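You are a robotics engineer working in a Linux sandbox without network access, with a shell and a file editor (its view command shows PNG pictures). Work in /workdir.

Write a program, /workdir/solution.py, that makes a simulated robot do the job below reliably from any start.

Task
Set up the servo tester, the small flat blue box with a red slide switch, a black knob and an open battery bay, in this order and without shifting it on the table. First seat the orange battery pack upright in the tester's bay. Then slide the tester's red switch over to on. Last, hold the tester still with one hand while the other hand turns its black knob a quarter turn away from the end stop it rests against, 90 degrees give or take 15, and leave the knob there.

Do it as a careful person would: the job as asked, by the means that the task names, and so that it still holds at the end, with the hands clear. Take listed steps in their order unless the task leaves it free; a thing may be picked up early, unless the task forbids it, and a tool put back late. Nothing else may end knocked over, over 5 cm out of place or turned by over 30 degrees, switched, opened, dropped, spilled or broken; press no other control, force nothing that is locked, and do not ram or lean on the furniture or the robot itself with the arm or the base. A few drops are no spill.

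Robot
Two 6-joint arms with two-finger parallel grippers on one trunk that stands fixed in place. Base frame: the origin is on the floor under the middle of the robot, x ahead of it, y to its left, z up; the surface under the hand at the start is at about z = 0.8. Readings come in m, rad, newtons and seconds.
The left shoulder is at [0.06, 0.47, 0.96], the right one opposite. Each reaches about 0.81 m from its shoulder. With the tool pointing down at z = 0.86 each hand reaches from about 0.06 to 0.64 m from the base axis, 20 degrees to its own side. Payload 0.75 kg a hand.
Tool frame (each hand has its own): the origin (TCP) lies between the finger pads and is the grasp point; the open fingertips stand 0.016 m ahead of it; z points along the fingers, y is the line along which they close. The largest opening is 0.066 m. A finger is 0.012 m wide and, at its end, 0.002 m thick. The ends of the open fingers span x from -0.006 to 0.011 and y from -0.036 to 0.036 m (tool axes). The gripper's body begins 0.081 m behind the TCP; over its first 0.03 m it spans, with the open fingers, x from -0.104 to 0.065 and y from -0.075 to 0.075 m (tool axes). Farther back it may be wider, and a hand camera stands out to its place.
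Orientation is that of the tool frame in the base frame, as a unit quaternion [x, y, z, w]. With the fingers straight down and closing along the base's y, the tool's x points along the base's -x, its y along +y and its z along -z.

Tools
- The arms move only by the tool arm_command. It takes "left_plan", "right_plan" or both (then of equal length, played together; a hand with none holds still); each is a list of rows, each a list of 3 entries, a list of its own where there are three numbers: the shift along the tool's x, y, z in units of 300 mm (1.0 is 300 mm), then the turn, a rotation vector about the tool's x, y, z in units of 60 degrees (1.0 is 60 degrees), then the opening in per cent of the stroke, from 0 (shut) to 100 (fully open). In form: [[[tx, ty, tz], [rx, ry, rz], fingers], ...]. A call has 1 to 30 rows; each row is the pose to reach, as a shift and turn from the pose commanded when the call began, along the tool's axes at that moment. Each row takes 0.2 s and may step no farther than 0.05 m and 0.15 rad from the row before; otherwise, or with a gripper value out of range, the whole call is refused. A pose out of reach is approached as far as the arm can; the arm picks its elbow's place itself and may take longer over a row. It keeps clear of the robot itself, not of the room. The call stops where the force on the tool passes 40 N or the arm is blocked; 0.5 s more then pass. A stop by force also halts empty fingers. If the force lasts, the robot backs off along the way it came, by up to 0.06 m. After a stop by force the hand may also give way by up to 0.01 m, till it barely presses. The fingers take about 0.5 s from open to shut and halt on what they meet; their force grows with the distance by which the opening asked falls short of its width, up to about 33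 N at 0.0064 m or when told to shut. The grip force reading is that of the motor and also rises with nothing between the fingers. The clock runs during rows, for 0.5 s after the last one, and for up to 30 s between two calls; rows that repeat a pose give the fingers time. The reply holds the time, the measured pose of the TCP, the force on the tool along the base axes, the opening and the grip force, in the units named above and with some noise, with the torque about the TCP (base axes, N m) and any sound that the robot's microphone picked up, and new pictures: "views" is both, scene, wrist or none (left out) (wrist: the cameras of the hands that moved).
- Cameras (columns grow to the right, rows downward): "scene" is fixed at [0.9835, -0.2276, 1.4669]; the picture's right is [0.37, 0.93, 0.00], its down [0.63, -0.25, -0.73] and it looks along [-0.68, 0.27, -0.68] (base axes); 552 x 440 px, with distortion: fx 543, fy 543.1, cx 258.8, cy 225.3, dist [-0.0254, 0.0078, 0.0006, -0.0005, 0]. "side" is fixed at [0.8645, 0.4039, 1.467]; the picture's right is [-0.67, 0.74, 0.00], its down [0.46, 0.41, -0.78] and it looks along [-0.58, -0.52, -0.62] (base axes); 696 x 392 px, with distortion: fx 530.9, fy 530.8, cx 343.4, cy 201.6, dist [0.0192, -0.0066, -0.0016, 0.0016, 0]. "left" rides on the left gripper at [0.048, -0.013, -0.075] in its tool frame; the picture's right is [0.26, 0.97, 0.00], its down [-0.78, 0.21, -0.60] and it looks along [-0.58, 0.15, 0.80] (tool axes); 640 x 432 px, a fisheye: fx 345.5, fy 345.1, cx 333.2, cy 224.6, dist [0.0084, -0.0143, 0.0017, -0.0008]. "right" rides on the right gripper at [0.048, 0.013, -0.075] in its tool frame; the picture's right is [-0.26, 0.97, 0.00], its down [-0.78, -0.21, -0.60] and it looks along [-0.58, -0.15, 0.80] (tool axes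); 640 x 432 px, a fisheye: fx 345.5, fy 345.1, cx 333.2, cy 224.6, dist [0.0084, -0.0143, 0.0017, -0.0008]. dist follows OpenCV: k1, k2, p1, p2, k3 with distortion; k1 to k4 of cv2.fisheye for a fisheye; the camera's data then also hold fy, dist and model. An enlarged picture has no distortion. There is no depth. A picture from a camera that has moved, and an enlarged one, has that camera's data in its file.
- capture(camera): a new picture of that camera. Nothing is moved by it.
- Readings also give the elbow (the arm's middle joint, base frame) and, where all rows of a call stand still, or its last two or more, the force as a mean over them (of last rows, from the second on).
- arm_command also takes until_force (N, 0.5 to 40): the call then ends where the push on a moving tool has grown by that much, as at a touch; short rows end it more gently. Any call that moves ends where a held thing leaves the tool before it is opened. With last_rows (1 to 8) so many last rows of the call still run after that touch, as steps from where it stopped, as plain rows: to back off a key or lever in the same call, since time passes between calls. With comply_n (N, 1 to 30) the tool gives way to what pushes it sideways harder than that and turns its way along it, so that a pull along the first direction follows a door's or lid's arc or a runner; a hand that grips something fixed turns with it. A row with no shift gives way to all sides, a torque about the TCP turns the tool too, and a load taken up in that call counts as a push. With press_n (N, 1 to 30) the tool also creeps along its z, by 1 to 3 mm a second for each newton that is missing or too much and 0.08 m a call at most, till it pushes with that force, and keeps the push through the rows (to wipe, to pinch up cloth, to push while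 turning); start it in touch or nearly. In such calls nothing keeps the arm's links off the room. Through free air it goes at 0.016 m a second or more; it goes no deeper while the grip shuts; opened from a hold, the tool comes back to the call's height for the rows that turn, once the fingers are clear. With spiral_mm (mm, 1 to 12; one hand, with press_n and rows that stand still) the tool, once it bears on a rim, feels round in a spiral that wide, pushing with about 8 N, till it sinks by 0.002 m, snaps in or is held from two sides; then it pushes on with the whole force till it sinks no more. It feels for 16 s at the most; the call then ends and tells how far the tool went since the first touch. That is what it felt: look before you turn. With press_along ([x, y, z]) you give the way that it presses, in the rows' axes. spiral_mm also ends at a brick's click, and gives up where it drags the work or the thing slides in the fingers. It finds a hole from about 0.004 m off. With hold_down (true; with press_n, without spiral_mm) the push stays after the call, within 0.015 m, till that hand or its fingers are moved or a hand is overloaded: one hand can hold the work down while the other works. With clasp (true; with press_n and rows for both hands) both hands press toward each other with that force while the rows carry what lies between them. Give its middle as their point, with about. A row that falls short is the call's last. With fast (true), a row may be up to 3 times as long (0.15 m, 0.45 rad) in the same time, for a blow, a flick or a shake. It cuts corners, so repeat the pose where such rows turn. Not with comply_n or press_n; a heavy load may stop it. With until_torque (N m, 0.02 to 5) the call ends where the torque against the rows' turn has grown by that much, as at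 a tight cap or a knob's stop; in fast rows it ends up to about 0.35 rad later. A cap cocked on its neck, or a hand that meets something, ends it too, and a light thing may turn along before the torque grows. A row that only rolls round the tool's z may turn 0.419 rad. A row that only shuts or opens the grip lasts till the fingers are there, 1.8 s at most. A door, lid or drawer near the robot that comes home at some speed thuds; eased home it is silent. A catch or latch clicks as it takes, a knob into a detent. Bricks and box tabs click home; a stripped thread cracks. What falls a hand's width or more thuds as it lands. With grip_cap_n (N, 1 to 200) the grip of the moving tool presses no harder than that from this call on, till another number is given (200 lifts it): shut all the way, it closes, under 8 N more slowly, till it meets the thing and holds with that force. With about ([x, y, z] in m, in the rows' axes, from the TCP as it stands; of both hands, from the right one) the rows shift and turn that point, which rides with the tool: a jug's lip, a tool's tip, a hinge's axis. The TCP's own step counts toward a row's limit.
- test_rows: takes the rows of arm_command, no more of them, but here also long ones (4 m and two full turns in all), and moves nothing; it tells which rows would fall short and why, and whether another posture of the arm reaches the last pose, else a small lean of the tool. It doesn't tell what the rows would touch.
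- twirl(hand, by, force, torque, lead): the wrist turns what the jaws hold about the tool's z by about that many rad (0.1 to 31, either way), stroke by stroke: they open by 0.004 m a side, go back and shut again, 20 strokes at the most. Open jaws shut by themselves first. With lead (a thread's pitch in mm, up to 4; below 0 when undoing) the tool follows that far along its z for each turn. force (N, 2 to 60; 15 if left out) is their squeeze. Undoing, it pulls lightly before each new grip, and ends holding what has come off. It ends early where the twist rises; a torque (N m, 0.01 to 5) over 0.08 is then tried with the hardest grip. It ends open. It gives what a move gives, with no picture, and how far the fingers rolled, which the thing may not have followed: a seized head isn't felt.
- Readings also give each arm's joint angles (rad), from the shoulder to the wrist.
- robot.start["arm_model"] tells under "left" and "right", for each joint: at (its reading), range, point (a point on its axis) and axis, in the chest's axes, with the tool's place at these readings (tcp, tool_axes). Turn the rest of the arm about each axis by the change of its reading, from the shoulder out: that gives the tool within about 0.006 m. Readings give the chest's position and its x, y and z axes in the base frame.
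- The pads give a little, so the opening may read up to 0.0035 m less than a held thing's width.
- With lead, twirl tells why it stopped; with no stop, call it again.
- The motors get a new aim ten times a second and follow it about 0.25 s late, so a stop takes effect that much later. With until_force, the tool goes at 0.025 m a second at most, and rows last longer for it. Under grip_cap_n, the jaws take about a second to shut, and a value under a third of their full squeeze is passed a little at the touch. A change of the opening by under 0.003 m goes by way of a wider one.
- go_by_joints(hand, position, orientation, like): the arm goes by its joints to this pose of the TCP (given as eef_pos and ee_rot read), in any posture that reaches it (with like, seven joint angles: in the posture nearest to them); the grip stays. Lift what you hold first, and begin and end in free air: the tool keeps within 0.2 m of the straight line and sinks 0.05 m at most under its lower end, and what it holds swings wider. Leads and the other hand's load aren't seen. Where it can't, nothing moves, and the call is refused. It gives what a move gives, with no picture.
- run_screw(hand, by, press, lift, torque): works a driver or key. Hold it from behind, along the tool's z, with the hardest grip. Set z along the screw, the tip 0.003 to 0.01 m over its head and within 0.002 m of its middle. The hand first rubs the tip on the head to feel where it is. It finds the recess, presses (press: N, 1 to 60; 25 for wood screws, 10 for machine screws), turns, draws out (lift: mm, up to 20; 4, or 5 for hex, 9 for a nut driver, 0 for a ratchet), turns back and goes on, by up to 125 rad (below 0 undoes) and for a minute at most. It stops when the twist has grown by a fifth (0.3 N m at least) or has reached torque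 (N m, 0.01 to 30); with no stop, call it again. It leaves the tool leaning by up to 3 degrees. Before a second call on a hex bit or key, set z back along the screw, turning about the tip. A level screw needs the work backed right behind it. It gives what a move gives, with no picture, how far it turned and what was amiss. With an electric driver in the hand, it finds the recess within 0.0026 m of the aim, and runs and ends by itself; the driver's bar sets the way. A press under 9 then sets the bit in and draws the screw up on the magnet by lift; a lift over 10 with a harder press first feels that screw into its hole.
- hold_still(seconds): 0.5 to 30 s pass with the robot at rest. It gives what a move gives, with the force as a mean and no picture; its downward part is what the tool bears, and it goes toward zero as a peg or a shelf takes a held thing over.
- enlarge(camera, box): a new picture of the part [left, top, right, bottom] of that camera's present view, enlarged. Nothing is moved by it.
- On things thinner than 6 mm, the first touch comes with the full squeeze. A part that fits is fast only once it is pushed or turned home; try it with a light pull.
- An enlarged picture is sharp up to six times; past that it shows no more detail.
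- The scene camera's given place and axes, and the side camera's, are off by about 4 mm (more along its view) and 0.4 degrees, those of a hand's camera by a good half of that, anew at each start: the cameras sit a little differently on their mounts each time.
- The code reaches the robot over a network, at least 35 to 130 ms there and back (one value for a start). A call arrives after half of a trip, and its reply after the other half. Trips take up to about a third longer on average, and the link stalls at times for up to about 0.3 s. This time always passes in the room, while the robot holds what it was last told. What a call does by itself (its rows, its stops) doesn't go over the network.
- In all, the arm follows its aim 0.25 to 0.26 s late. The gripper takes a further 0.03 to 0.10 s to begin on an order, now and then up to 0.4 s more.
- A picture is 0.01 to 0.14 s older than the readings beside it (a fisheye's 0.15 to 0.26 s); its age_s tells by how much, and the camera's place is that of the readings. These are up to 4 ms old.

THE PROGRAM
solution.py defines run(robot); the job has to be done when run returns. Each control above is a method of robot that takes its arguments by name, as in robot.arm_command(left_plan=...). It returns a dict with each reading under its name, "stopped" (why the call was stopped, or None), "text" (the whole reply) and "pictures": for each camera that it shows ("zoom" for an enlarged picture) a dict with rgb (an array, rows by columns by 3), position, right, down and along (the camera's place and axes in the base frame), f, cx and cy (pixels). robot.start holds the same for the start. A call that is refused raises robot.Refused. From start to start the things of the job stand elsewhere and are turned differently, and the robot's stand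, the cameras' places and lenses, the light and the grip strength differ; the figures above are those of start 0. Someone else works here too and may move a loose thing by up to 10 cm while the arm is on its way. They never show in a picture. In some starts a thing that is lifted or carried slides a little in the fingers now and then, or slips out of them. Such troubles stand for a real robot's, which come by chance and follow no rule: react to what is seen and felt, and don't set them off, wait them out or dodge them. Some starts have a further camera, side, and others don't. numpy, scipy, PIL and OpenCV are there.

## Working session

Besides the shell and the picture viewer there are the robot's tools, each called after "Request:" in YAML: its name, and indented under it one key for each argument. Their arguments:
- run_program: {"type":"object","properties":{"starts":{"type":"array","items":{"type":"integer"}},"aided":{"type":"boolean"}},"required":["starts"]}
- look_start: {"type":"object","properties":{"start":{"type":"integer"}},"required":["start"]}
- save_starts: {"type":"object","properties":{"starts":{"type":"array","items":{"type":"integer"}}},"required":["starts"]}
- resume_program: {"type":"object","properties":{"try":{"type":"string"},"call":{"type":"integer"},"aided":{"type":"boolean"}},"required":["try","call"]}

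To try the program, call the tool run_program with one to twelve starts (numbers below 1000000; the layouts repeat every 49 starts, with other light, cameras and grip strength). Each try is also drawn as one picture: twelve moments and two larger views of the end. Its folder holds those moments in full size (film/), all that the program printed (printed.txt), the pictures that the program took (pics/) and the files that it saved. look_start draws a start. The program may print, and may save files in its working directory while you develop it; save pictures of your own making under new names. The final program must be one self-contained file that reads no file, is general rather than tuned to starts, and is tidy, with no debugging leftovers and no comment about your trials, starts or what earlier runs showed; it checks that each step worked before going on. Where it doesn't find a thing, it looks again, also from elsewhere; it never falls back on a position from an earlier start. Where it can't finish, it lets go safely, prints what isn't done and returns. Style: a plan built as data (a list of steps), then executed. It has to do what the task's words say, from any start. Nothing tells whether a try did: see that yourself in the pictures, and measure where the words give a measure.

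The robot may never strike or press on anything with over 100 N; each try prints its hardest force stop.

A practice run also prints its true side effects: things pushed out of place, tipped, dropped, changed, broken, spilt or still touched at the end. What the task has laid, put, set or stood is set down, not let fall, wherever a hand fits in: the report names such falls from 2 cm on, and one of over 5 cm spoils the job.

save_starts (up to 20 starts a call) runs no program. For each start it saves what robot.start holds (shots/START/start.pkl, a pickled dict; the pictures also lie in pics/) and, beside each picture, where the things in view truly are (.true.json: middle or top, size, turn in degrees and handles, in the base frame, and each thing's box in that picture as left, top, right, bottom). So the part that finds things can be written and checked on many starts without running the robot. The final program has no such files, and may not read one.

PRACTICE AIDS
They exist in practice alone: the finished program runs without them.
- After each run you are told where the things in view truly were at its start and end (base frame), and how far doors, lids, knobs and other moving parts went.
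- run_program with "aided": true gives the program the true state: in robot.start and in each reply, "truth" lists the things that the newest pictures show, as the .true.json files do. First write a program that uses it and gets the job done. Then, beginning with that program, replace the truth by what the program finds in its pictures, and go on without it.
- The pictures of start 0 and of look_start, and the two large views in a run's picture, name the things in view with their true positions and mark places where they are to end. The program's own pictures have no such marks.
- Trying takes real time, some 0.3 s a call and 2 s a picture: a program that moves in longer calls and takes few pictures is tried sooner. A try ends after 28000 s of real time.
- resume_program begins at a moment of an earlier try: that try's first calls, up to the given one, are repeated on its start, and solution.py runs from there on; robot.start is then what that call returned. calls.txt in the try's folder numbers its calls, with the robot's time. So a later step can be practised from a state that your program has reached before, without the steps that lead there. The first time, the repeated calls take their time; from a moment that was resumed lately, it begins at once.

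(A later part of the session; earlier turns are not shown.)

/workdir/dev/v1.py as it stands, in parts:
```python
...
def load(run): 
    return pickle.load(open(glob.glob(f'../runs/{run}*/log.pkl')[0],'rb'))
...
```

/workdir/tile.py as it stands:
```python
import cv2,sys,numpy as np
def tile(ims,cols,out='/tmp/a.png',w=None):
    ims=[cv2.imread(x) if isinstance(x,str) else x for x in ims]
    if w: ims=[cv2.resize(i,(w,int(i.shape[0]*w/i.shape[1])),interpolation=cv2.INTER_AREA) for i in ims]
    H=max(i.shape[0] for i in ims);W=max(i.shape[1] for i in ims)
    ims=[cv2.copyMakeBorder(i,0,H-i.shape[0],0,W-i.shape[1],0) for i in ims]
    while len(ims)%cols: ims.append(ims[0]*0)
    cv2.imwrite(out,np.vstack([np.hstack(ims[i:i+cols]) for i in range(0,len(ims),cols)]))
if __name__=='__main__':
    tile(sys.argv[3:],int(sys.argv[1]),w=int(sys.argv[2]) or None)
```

```bash
cd /workdir/dev; cat vision.py
```

```text
from geom import *
# ------------------------------------------------------------------ the things' shapes
# Tester frame: origin on the table under its middle, x from OFF toward ON.
# Battery frame: origin in its middle, x along its width, z from its foot to its top.

PANEL, BAY_FLOOR, BAY_RIM = 18 * MM, 22 * MM, 44 * MM
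CASE = block([0, 0, 10], [130, 90, 16])
BAY = block([-38, 22, 30.2], [46, 34, 28.4])
PLUG = block([0, 18, 26], [9, 6, 16])
SWITCH = block([-46, -24, 24.6], [12, 14, 13.2])
KNOB = block([34, -18, 26], [24.8, 24.8, 16])
DISPLAY = block([38, 26, 19.25], [36.2, 14.2, 0])
OUTLINE = block([0, 0, 18], [126.65, 87.15, 0])
PACK = block([0, 0, 0], [34, 22, 72])
POINTER = np.r_[KNOB.mean(0)[:2], 35.3 * MM]
DIAL_MIDDLE = rad(90)                       # direction of the knob's pointer midway between its end stops
SWITCH_TRAVEL = 12 * MM
RESTS = [(PACK[1, 2], np.eye(3)), (PACK[1, 1], turn([np.pi / 2, 0, 0])), (PACK[1, 0], turn([0, np.pi / 2, 0]))]
FINGER = np.array([[-1.3, 0, 16.3], [8.3, 0, 16.3], [8.3, 2.9, 16.3], [-16, 4, -25], [14.75, 15.8, -15]])


def is_blue(c):
    return c[..., 2] > 1.12 * c[..., 0] + 2


def is_orange(c):
    return (c[..., 1] < 0.68 * c[..., 0]) & (c[..., 2] < 0.58 * c[..., 1]) & (c[..., 0] > 45)


def is_red(c):
    return (c[..., 1] < 0.48 * c[..., 0]) & (c[..., 2] > 0.5 * c[..., 1]) & (c[..., 0] > 50)


def is_dark(c):
    return (c.max(axis=-1) < 66) & ~is_blue(c)


def is_pale(c):
    return (c[..., 1] > 0.88 * c[..., 0]) & (c[..., 1] > 85) & ~is_blue(c)


def is_table(c):
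    return (c[..., 1] > 0.56 * c[..., 0]) & (c[..., 2] < 0.73 * c[..., 1]) & (c[..., 0] > 30)


# Kind of edge: a colour mix that falls across it, and tests for its inner and outer side.
EDGE_KINDS = {
    'case': ((-1.0, 0, 1.0), lambda a, b: is_blue(a) & is_table(b)),
    'outline': ((0, 0.5, 0.5), lambda a, b: is_blue(a) & ~is_dark(b)),
    'display': ((0, 1.0, 0), lambda a, b: is_pale(a) & (b[..., 1] < 0.75 * a[..., 1])),
    'switch': ((1.0, -0.5, -0.5), lambda a, b: is_red(a) & ~is_red(b) & ~is_dark(b)),
    'knob': ((1.0, 0, -1.0), lambda a, b: ~is_blue(a) & (a[..., 0] < 130) & is_blue(b)),
    'finger': ((-0.5, -0.5, 0), lambda a, b: (a[..., 0] < 110) & (b.max(axis=-1) > 1.5 * a.max(axis=-1))),
    'pack': ((1.0, -1.33, 0), lambda a, b: is_orange(a) & ~is_orange(b) & ~is_dark(b)),
}


def box_edges(box, radius, spacing=3 * MM):
    """Rows of point, tangent and the two face normals along the edges of a rounded box."""
    core = box + np.outer([1, -1], [radius] * 3)
    rows = []
    for i, j, k in ((0, 1, 2), (1, 2, 0), (2, 0, 1)):
        count = max(3, int((core[1, i] - core[0, i]) / spacing))
        for s, a, b in itertools.product((np.arange(count) + 1) / (count + 1), (0, 1), (0, 1)):
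            point = np.empty(3)
            point[[i, j, k]] = core[0, i] + s * (core[1, i] - core[0, i]), core[a, j], core[b, k]
            rows.append([point, np.eye(3)[i], np.eye(3)[j] * (2 * a - 1), np.eye(3)[k] * (2 * b - 1)])
    return np.array(rows)


def box_outline(box, radius):
    """A function that gives the rounded box's contour as seen from an eye point."""
    P, T, A, B = box_edges(box, radius).transpose(1, 0, 2)

    def contour(eye):
        sight = eye - P
        seen = ((A * sight).sum(1) - radius) * ((B * sight).sum(1) - radius) < 0
        out = unit(np.cross(T, sight))
        out *= np.sign((out * (A + B)).sum(1))[:, None]
        return (P + radius * out)[seen], T[seen], out[seen]
    return contour


def decal_outline(box, trim, spacing):
    """The same for a rectangle that lies flat on the tester, less its corners."""
    rows = []
    for i, side in itertools.product((0, 1), (0, 1)):
        for s in np.linspace(box[0, i] + trim, box[1, i] - trim, int((box[1, i] - box[0, i]) / spacing)):
            point = box[side].copy()
            point[i] = s
            rows.append([point, np.eye(3)[i], np.eye(3)[1 - i] * (2 * side - 1)])
    return lambda eye: np.array(rows).transpose(1, 0, 2)


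def knob_outline(box, taper=1.6 * MM):
    """The same for the knob: the far rim of its top, the near rim of its foot and its flanks."""
    middle, radius = box.mean(0), (box[1, 0] - box[0, 0]) / 2
    angle = np.linspace(0, 2 * np.pi, 28, endpoint=False)
    out = np.c_[np.cos(angle), np.sin(angle), 0 * angle]

    def contour(eye):
        toward = unit((eye - middle) * [1, 1, 0])
        facing = out @ toward
        top = middle + out * (radius - taper) + UP * (box[1, 2] - middle[2])
        foot = middle + out * radius + UP * (box[0, 2] - middle[2])
        far, near = facing < -0.3, facing > 0.3
        parts = [(top[far], np.cross(UP, out[far]), out[far]), (foot[near], np.cross(UP, out[near]), out[near])]
        for side in (np.cross(UP, toward), np.cross(toward, UP)):
            s = np.linspace(-0.35, 0.35, 4)[:, None]
            flank = middle + side * (radius - taper * (s + 0.5)) + UP * s * (box[1, 2] - box[0, 2])
            parts.append((flank, np.tile(UP, (4, 1)), np.tile(side, (4, 1))))
        return [np.vstack(column) for column in zip(*parts)]
    return contour


def finger_outline(opening):
    """The same for the edges of both fingertips that a hand's own camera sees, in the tool frame."""
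    rows = []
    for side in (-1, 1):
        far, near, outer, far_root, outer_root = (FINGER * MM + [0, opening / 2, 0]) * [1, side, 1]
        for a, b, count, out in ((far, near, 8, UP), (far, far_root, 14, [0, -side, 0]), (outer, outer_root, 14, UP)):
            rows += [[a + s * (b - a), unit(b - a), out] for s in np.linspace(0.12, 0.88, count)]
    return lambda eye: np.array(rows, float).transpose(1, 0, 2)


def blocked(points, eye, box):
    """Whether the lines from the points to the eye pass through the box."""
    ray = eye - points
    ray[np.abs(ray) < 1e-9] = 1e-9
    ends = (box[:, None, :] - points) / ray
    enter, leave = ends.min(0).max(1), ends.max(0).min(1)
    return (leave > np.maximum(enter, 0)) & (enter < 1)


def spread(shift, spin):
    """Covariance of a pose from its standard deviations along and about the base axes."""
    return np.diag(np.maximum(np.r_[np.broadcast_to(shift, 3), np.broadcast_to(spin, 3)], 1e-6) ** 2)


def on_table(shift, spin):
    return spread([shift, shift, 0], [0, 0, spin])


class Node:
    """A pose to be fitted, with what was believed of it beforehand and how firmly."""

    def __init__(self, pose, doubt, pivot=None):
        self.pose, self.prior = pose.copy(), pose.copy()
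        self.doubt = self.prior_doubt = doubt
        self.pivot = np.zeros(3) if pivot is None else carry(inv(pose), pivot)

    def drift(self):
        return np.r_[carry(self.pose, self.pivot) - carry(self.prior, self.pivot),
                     rotvec(self.pose[:3, :3] @ self.prior[:3, :3].T)]


class Body(Node):
    """A thing as parts: (kind of edge, contour function, solid box or None)."""

    def __init__(self, parts, pose, doubt=spread(0, 0)):
        super().__init__(pose, doubt)
        self.parts = parts


def tester_parts():
    return [('case', box_outline(CASE, 2.1 * MM), CASE), ('case', box_outline(BAY, 2.5 * MM), BAY),
            ('outline', decal_outline(OUTLINE, 5 * MM, 3 * MM), None),
            ('display', decal_outline(DISPLAY, 2 * MM, 2 * MM), None),
            ('knob', knob_outline(KNOB), KNOB), (None, None, PLUG)]


TESTER_PARTS = tester_parts()
SWITCH_PARTS = [('switch', box_outline(SWITCH, 2.4 * MM), SWITCH)]
PACK_PARTS = [('pack', box_outline(PACK, 1.5 * MM), PACK)]


# ------------------------------------------------------------------ pictures

def camera_pose(picture):
    U, _, V = np.linalg.svd(np.column_stack([picture[k] for k in ('right', 'down', 'along')]))
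    return frame(picture['position'], U @ V)


def balanced(rgb):
    """The picture with its colour cast evened out, going by the table top that fills much of it."""
    rgb = rgb.astype(np.float32)
    sample = rgb[::6, ::6].reshape(-1, 3)
    sample = sample[is_table(sample) & (sample[:, 0] > 120) & (sample[:, 1] > 0.66 * sample[:, 0])]
    if len(sample) > 200:
        rgb[..., 1] *= np.clip(0.77 / np.median(sample[:, 1] / sample[:, 0]), 0.9, 1.08)
    return rgb


class View(Node):
    """A picture with its lens, the pose of its camera and the spheres (x, y, z, radius) that stand in its way."""

    def __init__(self, picture, pose, doubt=spread(0, 0), pivot=None, blinds=np.zeros((0, 4))):
        super().__init__(pose, doubt, pivot)
        self.picture = picture
        self.rgb = balanced(picture['rgb'])
        blinds = np.c_[carry(inv(pose), blinds[:, :3]), blinds[:, 3]]
        self.blinds = blinds[norm(blinds[:, :3], axis=1) > blinds[:, 3] + 5 * MM]

    def project(self, points):
        pic = self.picture
        x, y, z = np.moveaxis(carry(inv(self.pose), points), -1, 0)
        k = pic.get('dist', np.zeros(5))
        if pic.get('model') == 'fisheye':
            r = np.hypot(x, y) + 1e-12
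            a = np.minimum(np.arctan2(r, z), 1.4)
            scale = a * (1 + k[0] * a ** 2 + k[1] * a ** 4 + k[2] * a ** 6 + k[3] * a ** 8) / r
            u, v = x * scale, y * scale
        else:
            x, y = x / np.maximum(z, 1e-3), y / np.maximum(z, 1e-3)
            r2 = np.minimum(x * x + y * y, 2.0)
            scale = 1 + k[0] * r2 + k[1] * r2 ** 2
            u = x * scale + 2 * k[2] * x * y + k[3] * (r2 + 2 * x * x)
            v = y * scale + 2 * k[3] * x * y + k[2] * (r2 + 2 * y * y)
        return np.stack([pic['cx'] + pic['f'] * u, pic['cy'] + pic.get('fy', pic['f']) * v], -1)

    def meet(self, pixel, height):
        """Where the ray through a pixel meets a level plane (lens distortion left out)."""
        pic = self.picture
        xy = (np.asarray(pixel) - [pic['cx'], pic['cy']]) / pic['f']
        depth = norm(xy) / np.tan(norm(xy) + 1e-9) if pic.get('model') == 'fisheye' else 1.0
        ray = self.pose[:3, :3] @ np.r_[xy, depth]
        return self.pose[:3, 3] + ray * (height - self.pose[2, 3]) / min(ray[2], -1e-3)

    def inside(self, pixels, margin=0):
        height, width = self.rgb.shape[:2]
        return ((pixels >= margin) & (pixels <= np.array([width, height]) - 1 - margin)).all(-1)

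    def colours(self, pixels):
        grid = pixels.astype(np.float32)
        return cv2.remap(self.rgb, grid[..., 0], grid[..., 1], cv2.INTER_LINEAR, borderMode=cv2.BORDER_REPLICATE)

    def hidden(self, points, bodies, skip=None):
        rays, centres = carry(inv(self.pose), points), self.blinds[:, :3]
        along = np.clip(unit(rays) @ centres.T, 0, norm(rays, axis=1)[:, None])
        result = ((centres ** 2).sum(1) - along ** 2 < self.blinds[:, 3] ** 2).any(1)
        for body in bodies:
            back = inv(body.pose)
            for _, _, solid in body.parts:
                if solid is not None and solid is not skip:
                    result |= blocked(carry(back, points), carry(back, self.pose[:3, 3]), solid)
        return result


def find_edges(view, body, bodies, reach):
    """Looks across each visible piece of the body's contour, `reach` metres each way, for its edge.

    Gives the pieces' points, the picture normals, the edges' pixels and the pieces looked at."""
    eye = view.pose[:3, 3]
    found, looked = [], 0
    for kind, contour, solid in body.parts:
        if kind is None:
            continue
        P, T, out = contour(carry(inv(body.pose), eye))
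        world = carry(body.pose, P)
        pixel = view.project(world)
        keep = view.inside(pixel, 4) & (world[:, 2] > TABLE - 0.01)
        backdrop = eye + (world - eye) * ((eye[2] - TABLE) / (eye[2] - world[:, 2:]))
        keep &= ~view.hidden(backdrop if kind == 'case' else world + UP * 0.3 * MM, bodies, solid)
        if not keep.any():
            continue
        P, T, out, world, pixel = P[keep], T[keep], out[keep], world[keep], pixel[keep]
        normal = unit(view.project(carry(body.pose, P + T * MM)) - pixel) @ [[0, 1], [-1, 0]]
        across = ((view.project(carry(body.pose, P + out * MM)) - pixel) * normal).sum(1)
        normal *= np.sign(across)[:, None]
        scale = view.picture['f'] / norm(world - eye, axis=1).mean()
        span, side = int(np.clip(reach * scale, 2, 45)), int(np.clip(0.8 * MM * scale, 3, 4))
        if kind == 'outline' and reach > 1.6 * MM:
            continue
        steps = np.arange(-span - side, span + side + 1)
        rays = pixel[:, None] + steps[:, None] * normal[:, None]
        sideways = (normal @ [[0, 1], [-1, 0]])[:, None]
        colour = np.mean([view.colours(rays + k * sideways) for k in (-1.5, 0, 1.5)], 0)
        mix, test = EDGE_KINDS[kind]
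        level = colour @ np.array(mix, np.float32)
        if kind == 'outline':
            strength = level - np.maximum(np.roll(level, 2, 1), np.roll(level, -2, 1))
            strength[np.abs(across) < 1.5] = 0
            shape = level
        else:
            strength = shape = np.roll(level, 1, 1) - np.roll(level, -1, 1)
        good = (shape >= np.roll(shape, 1, 1)) & (shape > np.roll(shape, -1, 1)) & (strength > 8)
        good &= test(np.roll(colour, side, 1), np.roll(colour, -side, 1))
        good &= (np.abs(steps) <= span) & view.inside(rays, side)
        merit = np.where(good, strength / (1 + (2 * steps / span) ** 2), 0)
        row = np.flatnonzero(merit.max(1) > 0)
        at = merit.argmax(1)[row]
        before, peak, after = (shape[row, at + k] for k in (-1, 0, 1))
        offset = steps[at] + 0.5 * (before - after) / (before - 2 * peak + after - 1e-6)
        edge = pixel[row] + offset[:, None] * normal[row]
        found.append(np.c_[P[row], normal[row], edge])
        looked += len(P)
    return (np.vstack(found) if found else np.zeros((0, 7))), looked


def fit(views, bodies, reach):
    """Moves cameras and things, within their priors, until the contours lie on the pictures' edges.

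    Gives for each view and body the number of edge pieces that agree and the number looked at."""
    nodes = views + bodies
    stages = [r for r in (16 * MM, 10 * MM, 6 * MM, 4 * MM, 2.5 * MM) if r <= reach] + [1.5 * MM, 1.2 * MM]
    tally = np.zeros((len(views), len(bodies), 2), int)
    for stage in stages:
        pairs = [(i, j, *find_edges(view, body, bodies, stage))
                 for i, view in enumerate(views) for j, body in enumerate(bodies)]
        for softness in (1.0, 0.5, 0.25, 0.25):
            H = block_diag(*[inv(node.prior_doubt) for node in nodes])
            g = H @ np.concatenate([node.drift() for node in nodes])
            for i, j, edges, looked in pairs:
                view, body = views[i], bodies[j]
                tally[i, j] = 0, looked
                if not len(edges):
                    continue
                world, normal = carry(body.pose, edges[:, :3]), edges[:, 3:5]
                pixels = view.project(world + np.vstack([np.zeros(3), np.eye(3)])[:, None] * 1e-5)
                miss = ((pixels[0] - edges[:, 5:]) * normal).sum(1)
                slope = ((pixels[1:] - pixels[0]) * normal).sum(2).T / 1e-5
                scale = view.picture['f'] / norm(world - view.pose[:3, 3], axis=1)
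                noise = np.hypot(0.5, 0.25 * MM * scale)
                weight = (1 + (miss / np.maximum(softness * stage * scale, noise)) ** 2) ** -2 / (2 * noise) ** 2
                J = np.zeros((len(edges), len(nodes), 6))
                for index, node, sign in ((i, view, -1), (len(views) + j, body, 1)):
                    J[:, index] = sign * np.c_[slope, np.cross(world - carry(node.pose, node.pivot), slope)]
                J = J.reshape(len(edges), -1)
                H += J.T @ (J * weight[:, None])
                g += J.T @ (miss * weight)
                tally[i, j, 0] = (np.abs(miss) < 1.5 * noise).sum()
            for node, step in zip(nodes, -np.linalg.solve(H, g).reshape(-1, 6)):
                node.pose = moved(node.pose, step[:3], step[3:], carry(node.pose, node.pivot))
    doubt = inv(H)
    for k, node in enumerate(nodes):
        node.doubt = doubt[6 * k:6 * k + 6, 6 * k:6 * k + 6]
    return tally


def search(view, parts, poses, span):
    """The pose, among these and their level shifts up to span, whose contours best match the colours."""
    line = np.arange(-span, span + MM, 3 * MM)
    shifts = np.array([(x, y, 0) for x in line for y in line])
    best = 0.0, None
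    for pose in poses:
        body, score = Body(parts, pose), []
        for kind, contour, solid in parts:
            if kind in (None, 'outline'):
                continue
            P, _, out = contour(carry(inv(pose), view.pose[:3, 3]))
            keep = np.flatnonzero(~view.hidden(carry(pose, P + UP * MM), [body], solid))
            keep = keep[::max(1, len(keep) // 24)]
            if len(keep):
                inner, outer = (view.colours(view.project(carry(pose, (P + k * out)[keep]) + shifts[:, None]))
                                for k in (-3.5 * MM, 3.5 * MM))
                score.append(EDGE_KINDS[kind][1](inner, outer).mean(1))
        score = np.mean(score, 0)
        if score.max() > best[0]:
            best = score.max(), moved(pose, shifts[score > score.max() - 1e-6].mean(0))
    return best


def blobs(view, mask, height, least, most):
    """Places on the work area of the mask's patches that are from least to most square metres large."""
    mask = cv2.morphologyEx(mask.astype(np.uint8), cv2.MORPH_OPEN, np.ones((3, 3), np.uint8))
    _, _, stats, centres = cv2.connectedComponentsWithStats(mask)
    places = []
    for k in np.argsort(-stats[1:, cv2.CC_STAT_AREA])[:25] + 1:
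        place = view.meet(centres[k], height)
        area = stats[k, cv2.CC_STAT_AREA] * (norm(place - view.pose[:3, 3]) / view.picture['f']) ** 2
        if least < area < most and 0.18 < place[0] < 0.76 and abs(place[1]) < 0.48:
            places.append(place)
    return places[:4]


def quality(tally):
    """Share of the edge pieces looked at that agree; it is low where only a few were in view."""
    agree, looked = tally.reshape(-1, 2).sum(0)
    return agree / (looked + 20)


def spot_tester(view):
    """The likeliest rough pose of the tester in one picture, or None."""
    options = [search(view, TESTER_PARTS + SWITCH_PARTS, [flat(x, y, rad(yaw)) for yaw in range(0, 360, 6)], 18 * MM)
               for x, y, _ in blobs(view, is_blue(view.rgb), TABLE + PANEL, 2e-3, 25e-3)]
    return max([(0.25, None)] + options, key=lambda option: option[0])[1]


def fit_resting_pack(view, place, others):
    """Quality and pose of the battery, standing or lying, that best explains an orange patch at the place."""
    eye = view.pose[:3, 3]
    options = [(0.0, None)]
    for height, R in RESTS:
        middle = eye + (place - eye) * (TABLE + height - eye[2]) / (place[2] - eye[2])
        for yaws in np.split(np.arange(0, 180, 10), 3):
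            rough = search(view, PACK_PARTS, [frame(middle, turn(UP * rad(yaw)) @ R) for yaw in yaws], 21 * MM)[1]
            if rough is not None:
                pack = Body(PACK_PARTS, rough, on_table(10 * MM, rad(20)))
                options.append((quality(fit([view], [pack] + others, 6 * MM)[:, 0]), pack.pose))
    return max(options, key=lambda option: option[0])


def foot_down(views, pack):
    """The battery's pose, turned end over end if its white label shows that its foot is at the other end."""
    patch = np.array([(x, 11, z) for x in np.linspace(-11, 11, 8) for z in np.linspace(6, 22, 8)]) * MM
    evidence = 0.0
    for view, side in itertools.product(views, (1, -1)):
        facing = side * unit(carry(inv(pack), view.pose[:3, 3]) - [0, side * PACK[1, 1], 0])[1]
        top, foot = (is_orange(view.colours(view.project(carry(pack, patch * [1, side, end]))[None])).mean()
                     for end in (1, -1))
        evidence += max(facing, 0) * (top - foot)
    return pack if evidence >= 0 else pack @ frame(R=turn([0, np.pi, 0]))


def switch_in(views, tester, others):
    """How far the switch has slid from off; None if it is not in view."""
    options = [(5, None)]
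    for slid in np.linspace(0, SWITCH_TRAVEL, 4):
        switch = Body(SWITCH_PARTS, tester @ frame([slid, 0, 0]), on_table(2 * MM, 0))
        agree = fit(views, [switch] + others, 4 * MM)[:, 0, 0].sum()
        if tester[:3, 0] @ switch.doubt[:3, :3] @ tester[:3, 0] < (0.7 * MM) ** 2:
            options.append((agree, np.clip((inv(tester) @ switch.pose)[0, 3], 0, SWITCH_TRAVEL)))
    return max(options, key=lambda option: option[0])[1]


def pointer_in(view, tester):
    """Direction, on the tester's panel, of the white line on the knob; None if it is not in view."""
    along, across = np.linspace(3.5, 8.5, 11) * MM, np.linspace(-2.5, 2.5, 21) * MM
    strip = np.array([[(r, w, 0) for w in across] for r in along])
    angles = rad(np.arange(0, 360, 3))
    points = carry(tester, POINTER + np.array([strip @ turn(UP * angle).T for angle in angles]))
    pixels = view.project(points)
    level = view.colours(pixels.reshape(len(angles), -1, 2)).min(-1).reshape(points.shape[:3])
    k = np.percentile(level[:, :, 9:12].mean(2), 20, axis=1).argmax()
    weight = np.maximum(level[k] - (level[k].max() + np.median(level)) / 2, 0)
    if weight.max(1).min() < 10 or not view.inside(pixels[k]).all():
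        return None
    return wrap(angles[k] + np.arctan(np.polyfit(along, weight @ across / weight.sum(1), 1)[0]))
```

```bash
cd /workdir; python3 -c "
import json
L=json.load(open('layouts.json'))
for k,l in L.items(): print(k,l)
"; cat dev/dbg.py; nproc
```

```text
0 {'b': [0.489, 0.146, -95.0], 't': [0.59, -0.045, 14.0], 'l': [0.2736, 0.0968, 1.0993], 'r': [0.3143, -0.1627, 1.052], 'lq': [0.0, 1.0, 0.006, -0.003], 'rq': [-0.001, 1.0, -0.005, -0.004]}
1 {'b': [0.42, 0.229, 168.0], 't': [0.49, 0.0, 119.0], 'l': [0.3173, 0.1583, 1.052], 'r': [0.2751, -0.0912, 1.0789], 'lq': [0.001, 1.0, 0.005, -0.003], 'rq': [-0.001, 1.0, -0.006, -0.002]}
2 {'b': [0.394, 0.136, 98.0], 't': [0.506, -0.139, 95.0], 'l': [0.2818, 0.0691, 1.0507], 'r': [0.3555, -0.2208, 1.053], 'lq': [0.001, 1.0, 0.006, -0.004], 'rq': [0.0, 1.0, -0.003, -0.004]}
3 {'b': [0.514, 0.091, 69.0], 't': [0.459, -0.079, -127.0], 'l': [0.2743, 0.0947, 1.077], 'r': [0.3288, -0.1314, 1.0526], 'lq': [0.0, 1.0, 0.005, -0.003], 'rq': [0.0, 1.0, -0.004, -0.003]}
4 {'b': [0.529, 0.154, -133.0], 't': [0.452, -0.005, 99.0], 'l': [0.3136, 0.1663, 1.1158], 'r': [0.2786, -0.0799, 1.0521], 'lq': [0.001, 1.0, 0.004, -0.003], 'rq': [-0.001, 1.0, -0.005, -0.003]}
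5 {'b': [0.481, 0.264, -61.0], 't': [0.467, 0.013, 8.0], 'l': [0.3163, 0.1609, 1.089], 'r': [0.2828, -0.062, 1.0512], 'lq': [0.001, 1.0, 0.005, -0.004], 'rq': [-0.001, 1.0, -0.007, -0.003]}
6 {'b': [0.445, 0.236, 107.0], 't': [0.407, 0.027, -87.0], 'l': [0.2997, 0.1888, 1.0972], 'r': [0.2874, -0.033, 1.0506], 'lq': [0.001, 1.0, 0.004, -0.002], 'rq': [0.0, 1.0, -0.006, -0.004]}
7 {'b': [0.459, 0.14, 125.0], 't': [0.472, -0.099, -102.0], 'l': [0.3272, 0.1362, 1.0519], 'r': [0.319, -0.153, 1.0519], 'lq': [0.0, 1.0, 0.005, -0.004], 'rq': [-0.001, 1.0, -0.005, -0.004]}
8 {'b': [0.507, 0.166, 151.0], 't': [0.377, -0.053, -68.0], 'l': [0.3074, 0.1771, 1.1249], 'r': [0.2801, -0.0741, 1.0522], 'lq': [0.0, 1.0, 0.005, -0.004], 'rq': [-0.001, 1.0, -0.005, -0.003]}
9 {'b': [0.346, 0.279, 162.0], 't': [0.483, -0.095, -75.0], 'l': [0.329, 0.1321, 1.0523], 'r': [0.3367, -0.1088, 1.0517], 'lq': [0.001, 1.0, 0.004, -0.004], 'rq': [-0.001, 1.0, -0.005, -0.003]}
10 {'b': [0.422, 0.283, -141.0], 't': [0.554, -0.102, 7.0], 'l': [0.335, 0.1158, 1.0521], 'r': [0.3133, -0.1652, 1.052], 'lq': [0.001, 1.0, 0.004, -0.003], 'rq': [-0.001, 1.0, -0.004, -0.004]}
11 {'b': [0.516, 0.184, -98.0], 't': [0.566, -0.141, 160.0], 'l': [0.2666, 0.1142, 1.0729], 'r': [0.3156, -0.1615, 1.096], 'lq': [0.001, 1.0, 0.006, -0.004], 'rq': [0.001, 1.0, -0.004, -0.004]}
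12 {'b': [0.391, 0.304, -125.0], 't': [0.404, 0.093, -167.0], 'l': [0.3711, 0.3145, 1.0982], 'r': [0.2894, -0.0178, 1.0499], 'lq': [0.001, 1.0, 0.003, -0.004], 'rq': [0.0, 1.0, -0.007, -0.003]}
13 {'b': [0.491, 0.204, 169.0], 't': [0.563, -0.159, 148.0], 'l': [0.335, 0.1158, 1.0517], 'r': [0.3447, -0.237, 1.0732], 'lq': [0.0, 1.0, 0.005, -0.004], 'rq': [-0.002, 1.0, -0.002, -0.004]}
14 {'b': [0.517, 0.262, 24.0], 't': [0.549, 0.033, -65.0], 'l': [0.3595, 0.214, 1.0514], 'r': [0.2805, -0.0719, 1.0509], 'lq': [0.0, 1.0, 0.005, -0.005], 'rq': [-0.001, 1.0, -0.005, -0.005]}
15 {'b': [0.339, 0.264, -92.0], 't': [0.526, -0.077, 138.0], 'l': [0.3169, 0.1578, 1.0519], 'r': [0.3246, -0.1413, 1.0525], 'lq': [0.0, 1.0, 0.005, -0.004], 'rq': [0.0, 1.0, -0.003, -0.003]}
16 {'b': [0.403, 0.155, -50.0], 't': [0.435, -0.093, -77.0], 'l': [0.267, 0.1143, 1.0829], 'r': [0.3264, -0.1376, 1.0517], 'lq': [0.001, 1.0, 0.005, -0.002], 'rq': [0.0, 1.0, -0.005, -0.003]}
17 {'b': [0.344, 0.122, 100.0], 't': [0.535, -0.175, 0.0], 'l': [0.2824, 0.0642, 1.0506], 'r': [0.3529, -0.2246, 1.0532], 'lq': [0.001, 1.0, 0.006, -0.003], 'rq': [-0.001, 1.0, -0.002, -0.004]}
18 {'b': [0.423, 0.004, 122.0], 't': [0.535, 0.017, -22.0], 'l': [0.3306, 0.1277, 1.0522], 'r': [0.2616, -0.1252, 1.1014], 'lq': [0.001, 1.0, 0.004, -0.003], 'rq': [-0.001, 1.0, -0.004, -0.003]}
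19 {'b': [0.349, 0.08, -84.0], 't': [0.477, 0.02, 121.0], 'l': [0.3306, 0.1273, 1.0521], 'r': [0.3221, -0.1471, 1.0525], 'lq': [0.001, 1.0, 0.004, -0.004], 'rq': [-0.001, 1.0, -0.003, -0.004]}
20 {'b': [0.382, 0.054, 158.0], 't': [0.545, -0.154, -96.0], 'l': [0.2777, 0.0841, 1.051], 'r': [0.2914, -0.2021, 1.1085], 'lq': [0.001, 1.0, 0.006, -0.004], 'rq': [-0.001, 1.0, -0.003, -0.003]}
21 {'b': [0.362, 0.072, -50.0], 't': [0.545, 0.004, -63.0], 'l': [0.3166, 0.1601, 1.0807], 'r': [0.2727, -0.0985, 1.0846], 'lq': [0.0, 1.0, 0.005, -0.004], 'rq': [0.0, 1.0, -0.004, -0.003]}
22 {'b': [0.577, 0.19, -16.0], 't': [0.485, 0.078, -34.0], 'l': [0.3877, 0.3322, 1.0796], 'r': [0.2858, -0.048, 1.0514], 'lq': [0.001, 1.0, 0.003, -0.004], 'rq': [0.0, 1.0, -0.005, -0.003]}
23 {'b': [0.442, 0.251, -86.0], 't': [0.606, 0.059, -121.0], 'l': [0.2703, 0.2288, 1.1461], 'r': [0.2842, -0.0564, 1.0513], 'lq': [0.001, 1.0, 0.003, -0.004], 'rq': [0.0, 1.0, -0.005, -0.003]}
24 {'b': [0.385, 0.126, 172.0], 't': [0.543, -0.053, -133.0], 'l': [0.2697, 0.1067, 1.1018], 'r': [0.3216, -0.1486, 1.0523], 'lq': [0.0, 1.0, 0.005, -0.004], 'rq': [-0.001, 1.0, -0.003, -0.004]}
25 {'b': [0.488, 0.135, 28.0], 't': [0.409, -0.117, -72.0], 'l': [0.2818, 0.0669, 1.0507], 'r': [0.323, -0.1451, 1.0524], 'lq': [0.001, 1.0, 0.006, -0.003], 'rq': [-0.002, 1.0, -0.003, -0.003]}
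26 {'b': [0.314, 0.1, -167.0], 't': [0.497, 0.047, 1.0], 'l': [0.3132, 0.1667, 1.0521], 'r': [0.2841, -0.0584, 1.0515], 'lq': [0.001, 1.0, 0.004, -0.003], 'rq': [0.0, 1.0, -0.005, -0.002]}
27 {'b': [0.58, 0.151, -48.0], 't': [0.456, -0.127, -139.0], 'l': [0.343, 0.6991, 1.0404], 'r': [0.3105, -0.1706, 1.0738], 'lq': [-0.001, 1.0, -0.012, -0.015], 'rq': [-0.001, 1.0, -0.004, -0.003]}
28 {'b': [0.325, 0.14, 162.0], 't': [0.563, -0.138, 65.0], 'l': [0.3342, 0.1181, 1.0513], 'r': [0.3426, -0.2403, 1.103], 'lq': [0.001, 1.0, 0.004, -0.004], 'rq': [-0.001, 1.0, -0.004, -0.004]}
29 {'b': [0.309, 0.111, -13.0], 't': [0.519, -0.163, 178.0], 'l': [0.2873, 0.0407, 1.0509], 'r': [0.2854, -0.2097, 1.1364], 'lq': [0.001, 1.0, 0.006, -0.004], 'rq': [-0.001, 1.0, -0.004, -0.004]}
30 {'b': [0.418, 0.209, 149.0], 't': [0.418, -0.082, -86.0], 'l': [0.2615, 0.126, 1.1134], 'r': [0.316, -0.1592, 1.0518], 'lq': [0.001, 1.0, 0.004, -0.003], 'rq': [0.0, 1.0, -0.005, -0.004]}
31 {'b': [0.438, 0.192, -103.0], 't': [0.527, 0.089, -29.0], 'l': [0.3744, 0.2626, 1.0523], 'r': [0.2819, -0.0655, 1.0519], 'lq': [0.001, 1.0, 0.004, -0.004], 'rq': [0.0, 1.0, -0.005, -0.002]}
32 {'b': [0.326, 0.141, -78.0], 't': [0.559, -0.01, 98.0], 'l': [0.3183, 0.1568, 1.0522], 'r': [0.2757, -0.0901, 1.106], 'lq': [0.0, 1.0, 0.004, -0.004], 'rq': [-0.001, 1.0, -0.006, -0.003]}
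33 {'b': [0.558, 0.159, 141.0], 't': [0.407, -0.025, -77.0], 'l': [0.3045, 0.7417, 1.0884], 'r': [0.2796, -0.0766, 1.0717], 'lq': [0.0, 1.0, -0.013, -0.012], 'rq': [0.0, 1.0, -0.005, -0.004]}
34 {'b': [0.542, 0.12, -162.0], 't': [0.439, 0.005, -3.0], 'l': [0.3192, 0.1536, 1.0521], 'r': [0.2692, -0.1073, 1.1137], 'lq': [0.001, 1.0, 0.005, -0.004], 'rq': [-0.001, 1.0, -0.004, -0.003]}
35 {'b': [0.464, 0.214, -90.0], 't': [0.465, -0.132, 82.0], 'l': [0.2813, 0.0727, 1.0519], 'r': [0.3513, -0.2274, 1.0525], 'lq': [0.001, 1.0, 0.005, -0.003], 'rq': [0.0, 1.0, -0.004, -0.004]}
36 {'b': [0.37, 0.096, -56.0], 't': [0.503, -0.09, -11.0], 'l': [0.2774, 0.0846, 1.0522], 'r': [0.2681, -0.1122, 1.0892], 'lq': [0.001, 1.0, 0.005, -0.003], 'rq': [-0.001, 1.0, -0.005, -0.003]}
37 {'b': [0.314, 0.077, 93.0], 't': [0.569, -0.028, -9.0], 'l': [0.3152, 0.1617, 1.086], 'r': [0.261, -0.1274, 1.0924], 'lq': [0.001, 1.0, 0.004, -0.003], 'rq': [-0.001, 1.0, -0.004, -0.002]}
38 {'b': [0.515, 0.183, -127.0], 't': [0.406, -0.145, -143.0], 'l': [0.3465, 0.6937, 1.0416], 'r': [0.3, -0.1876, 1.0938], 'lq': [0.0, 1.0, -0.01, -0.014], 'rq': [-0.001, 1.0, -0.004, -0.003]}
39 {'b': [0.355, 0.116, -14.0], 't': [0.445, -0.195, -174.0], 'l': [0.2789, 0.08, 1.0513], 'r': [0.4222, -0.2894, 1.0518], 'lq': [0.001, 1.0, 0.005, -0.004], 'rq': [-0.001, 1.0, -0.003, -0.006]}
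import sys,pickle,json,glob
sys.path.insert(0,'/workdir')
from tile import tile
import numpy as np,cv2
np.set_printoptions(linewidth=200,suppress=True,precision=2)
def draw(V,view,bodies,z=1,reach=.0015):
    im=cv2.resize(view.picture['rgb'][:,:,::-1],None,fx=z,fy=z,interpolation=cv2.INTER_CUBIC).copy()
    for b in bodies:
        for kind,contour,solid in b.parts:
            if kind is None: continue
            P=contour(V.carry(V.inv(b.pose),view.pose[:3,3]))[0]
            w=V.carry(b.pose,P); w=w[~view.hidden(w+V.UP*.0003,bodies,solid)]
            for p in view.project(w):
                if abs(p).max()<3000: cv2.circle(im,tuple(np.round(((p+.5)*z-.5)*16).astype(int).tolist()),16,(255,0,255),-1,cv2.LINE_AA,4)
        for p in V.find_edges(view,b,bodies,reach)[0][:,5:]:
            cv2.circle(im,tuple(np.round(((p+.5)*z-.5)*16).astype(int).tolist()),16,(0,255,0),-1,cv2.LINE_AA,4)
    return im
def rectify(V,view,T,z,box=(-70,70,-50,50),s=6):
    x,y=np.meshgrid(np.arange(box[0],box[1],1/s),np.arange(box[3],box[2],-1/s))
    px=view.project(V.carry(T,np.stack([x,y,0*x+z],-1)*.001))
    im=view.colours(px)[:,:,::-1].astype(np.uint8).copy()
    for k in range(box[0],box[1],10): cv2.line(im,((k-box[0])*s,0),((k-box[0])*s,2000),(0,255,0) if k else (0,0,255),1)
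    for k in range(box[2],box[3],10): cv2.line(im,(0,(box[3]-k)*s),(2000,(box[3]-k)*s),(0,255,0) if k else (0,0,255),1)
    return im
2
```

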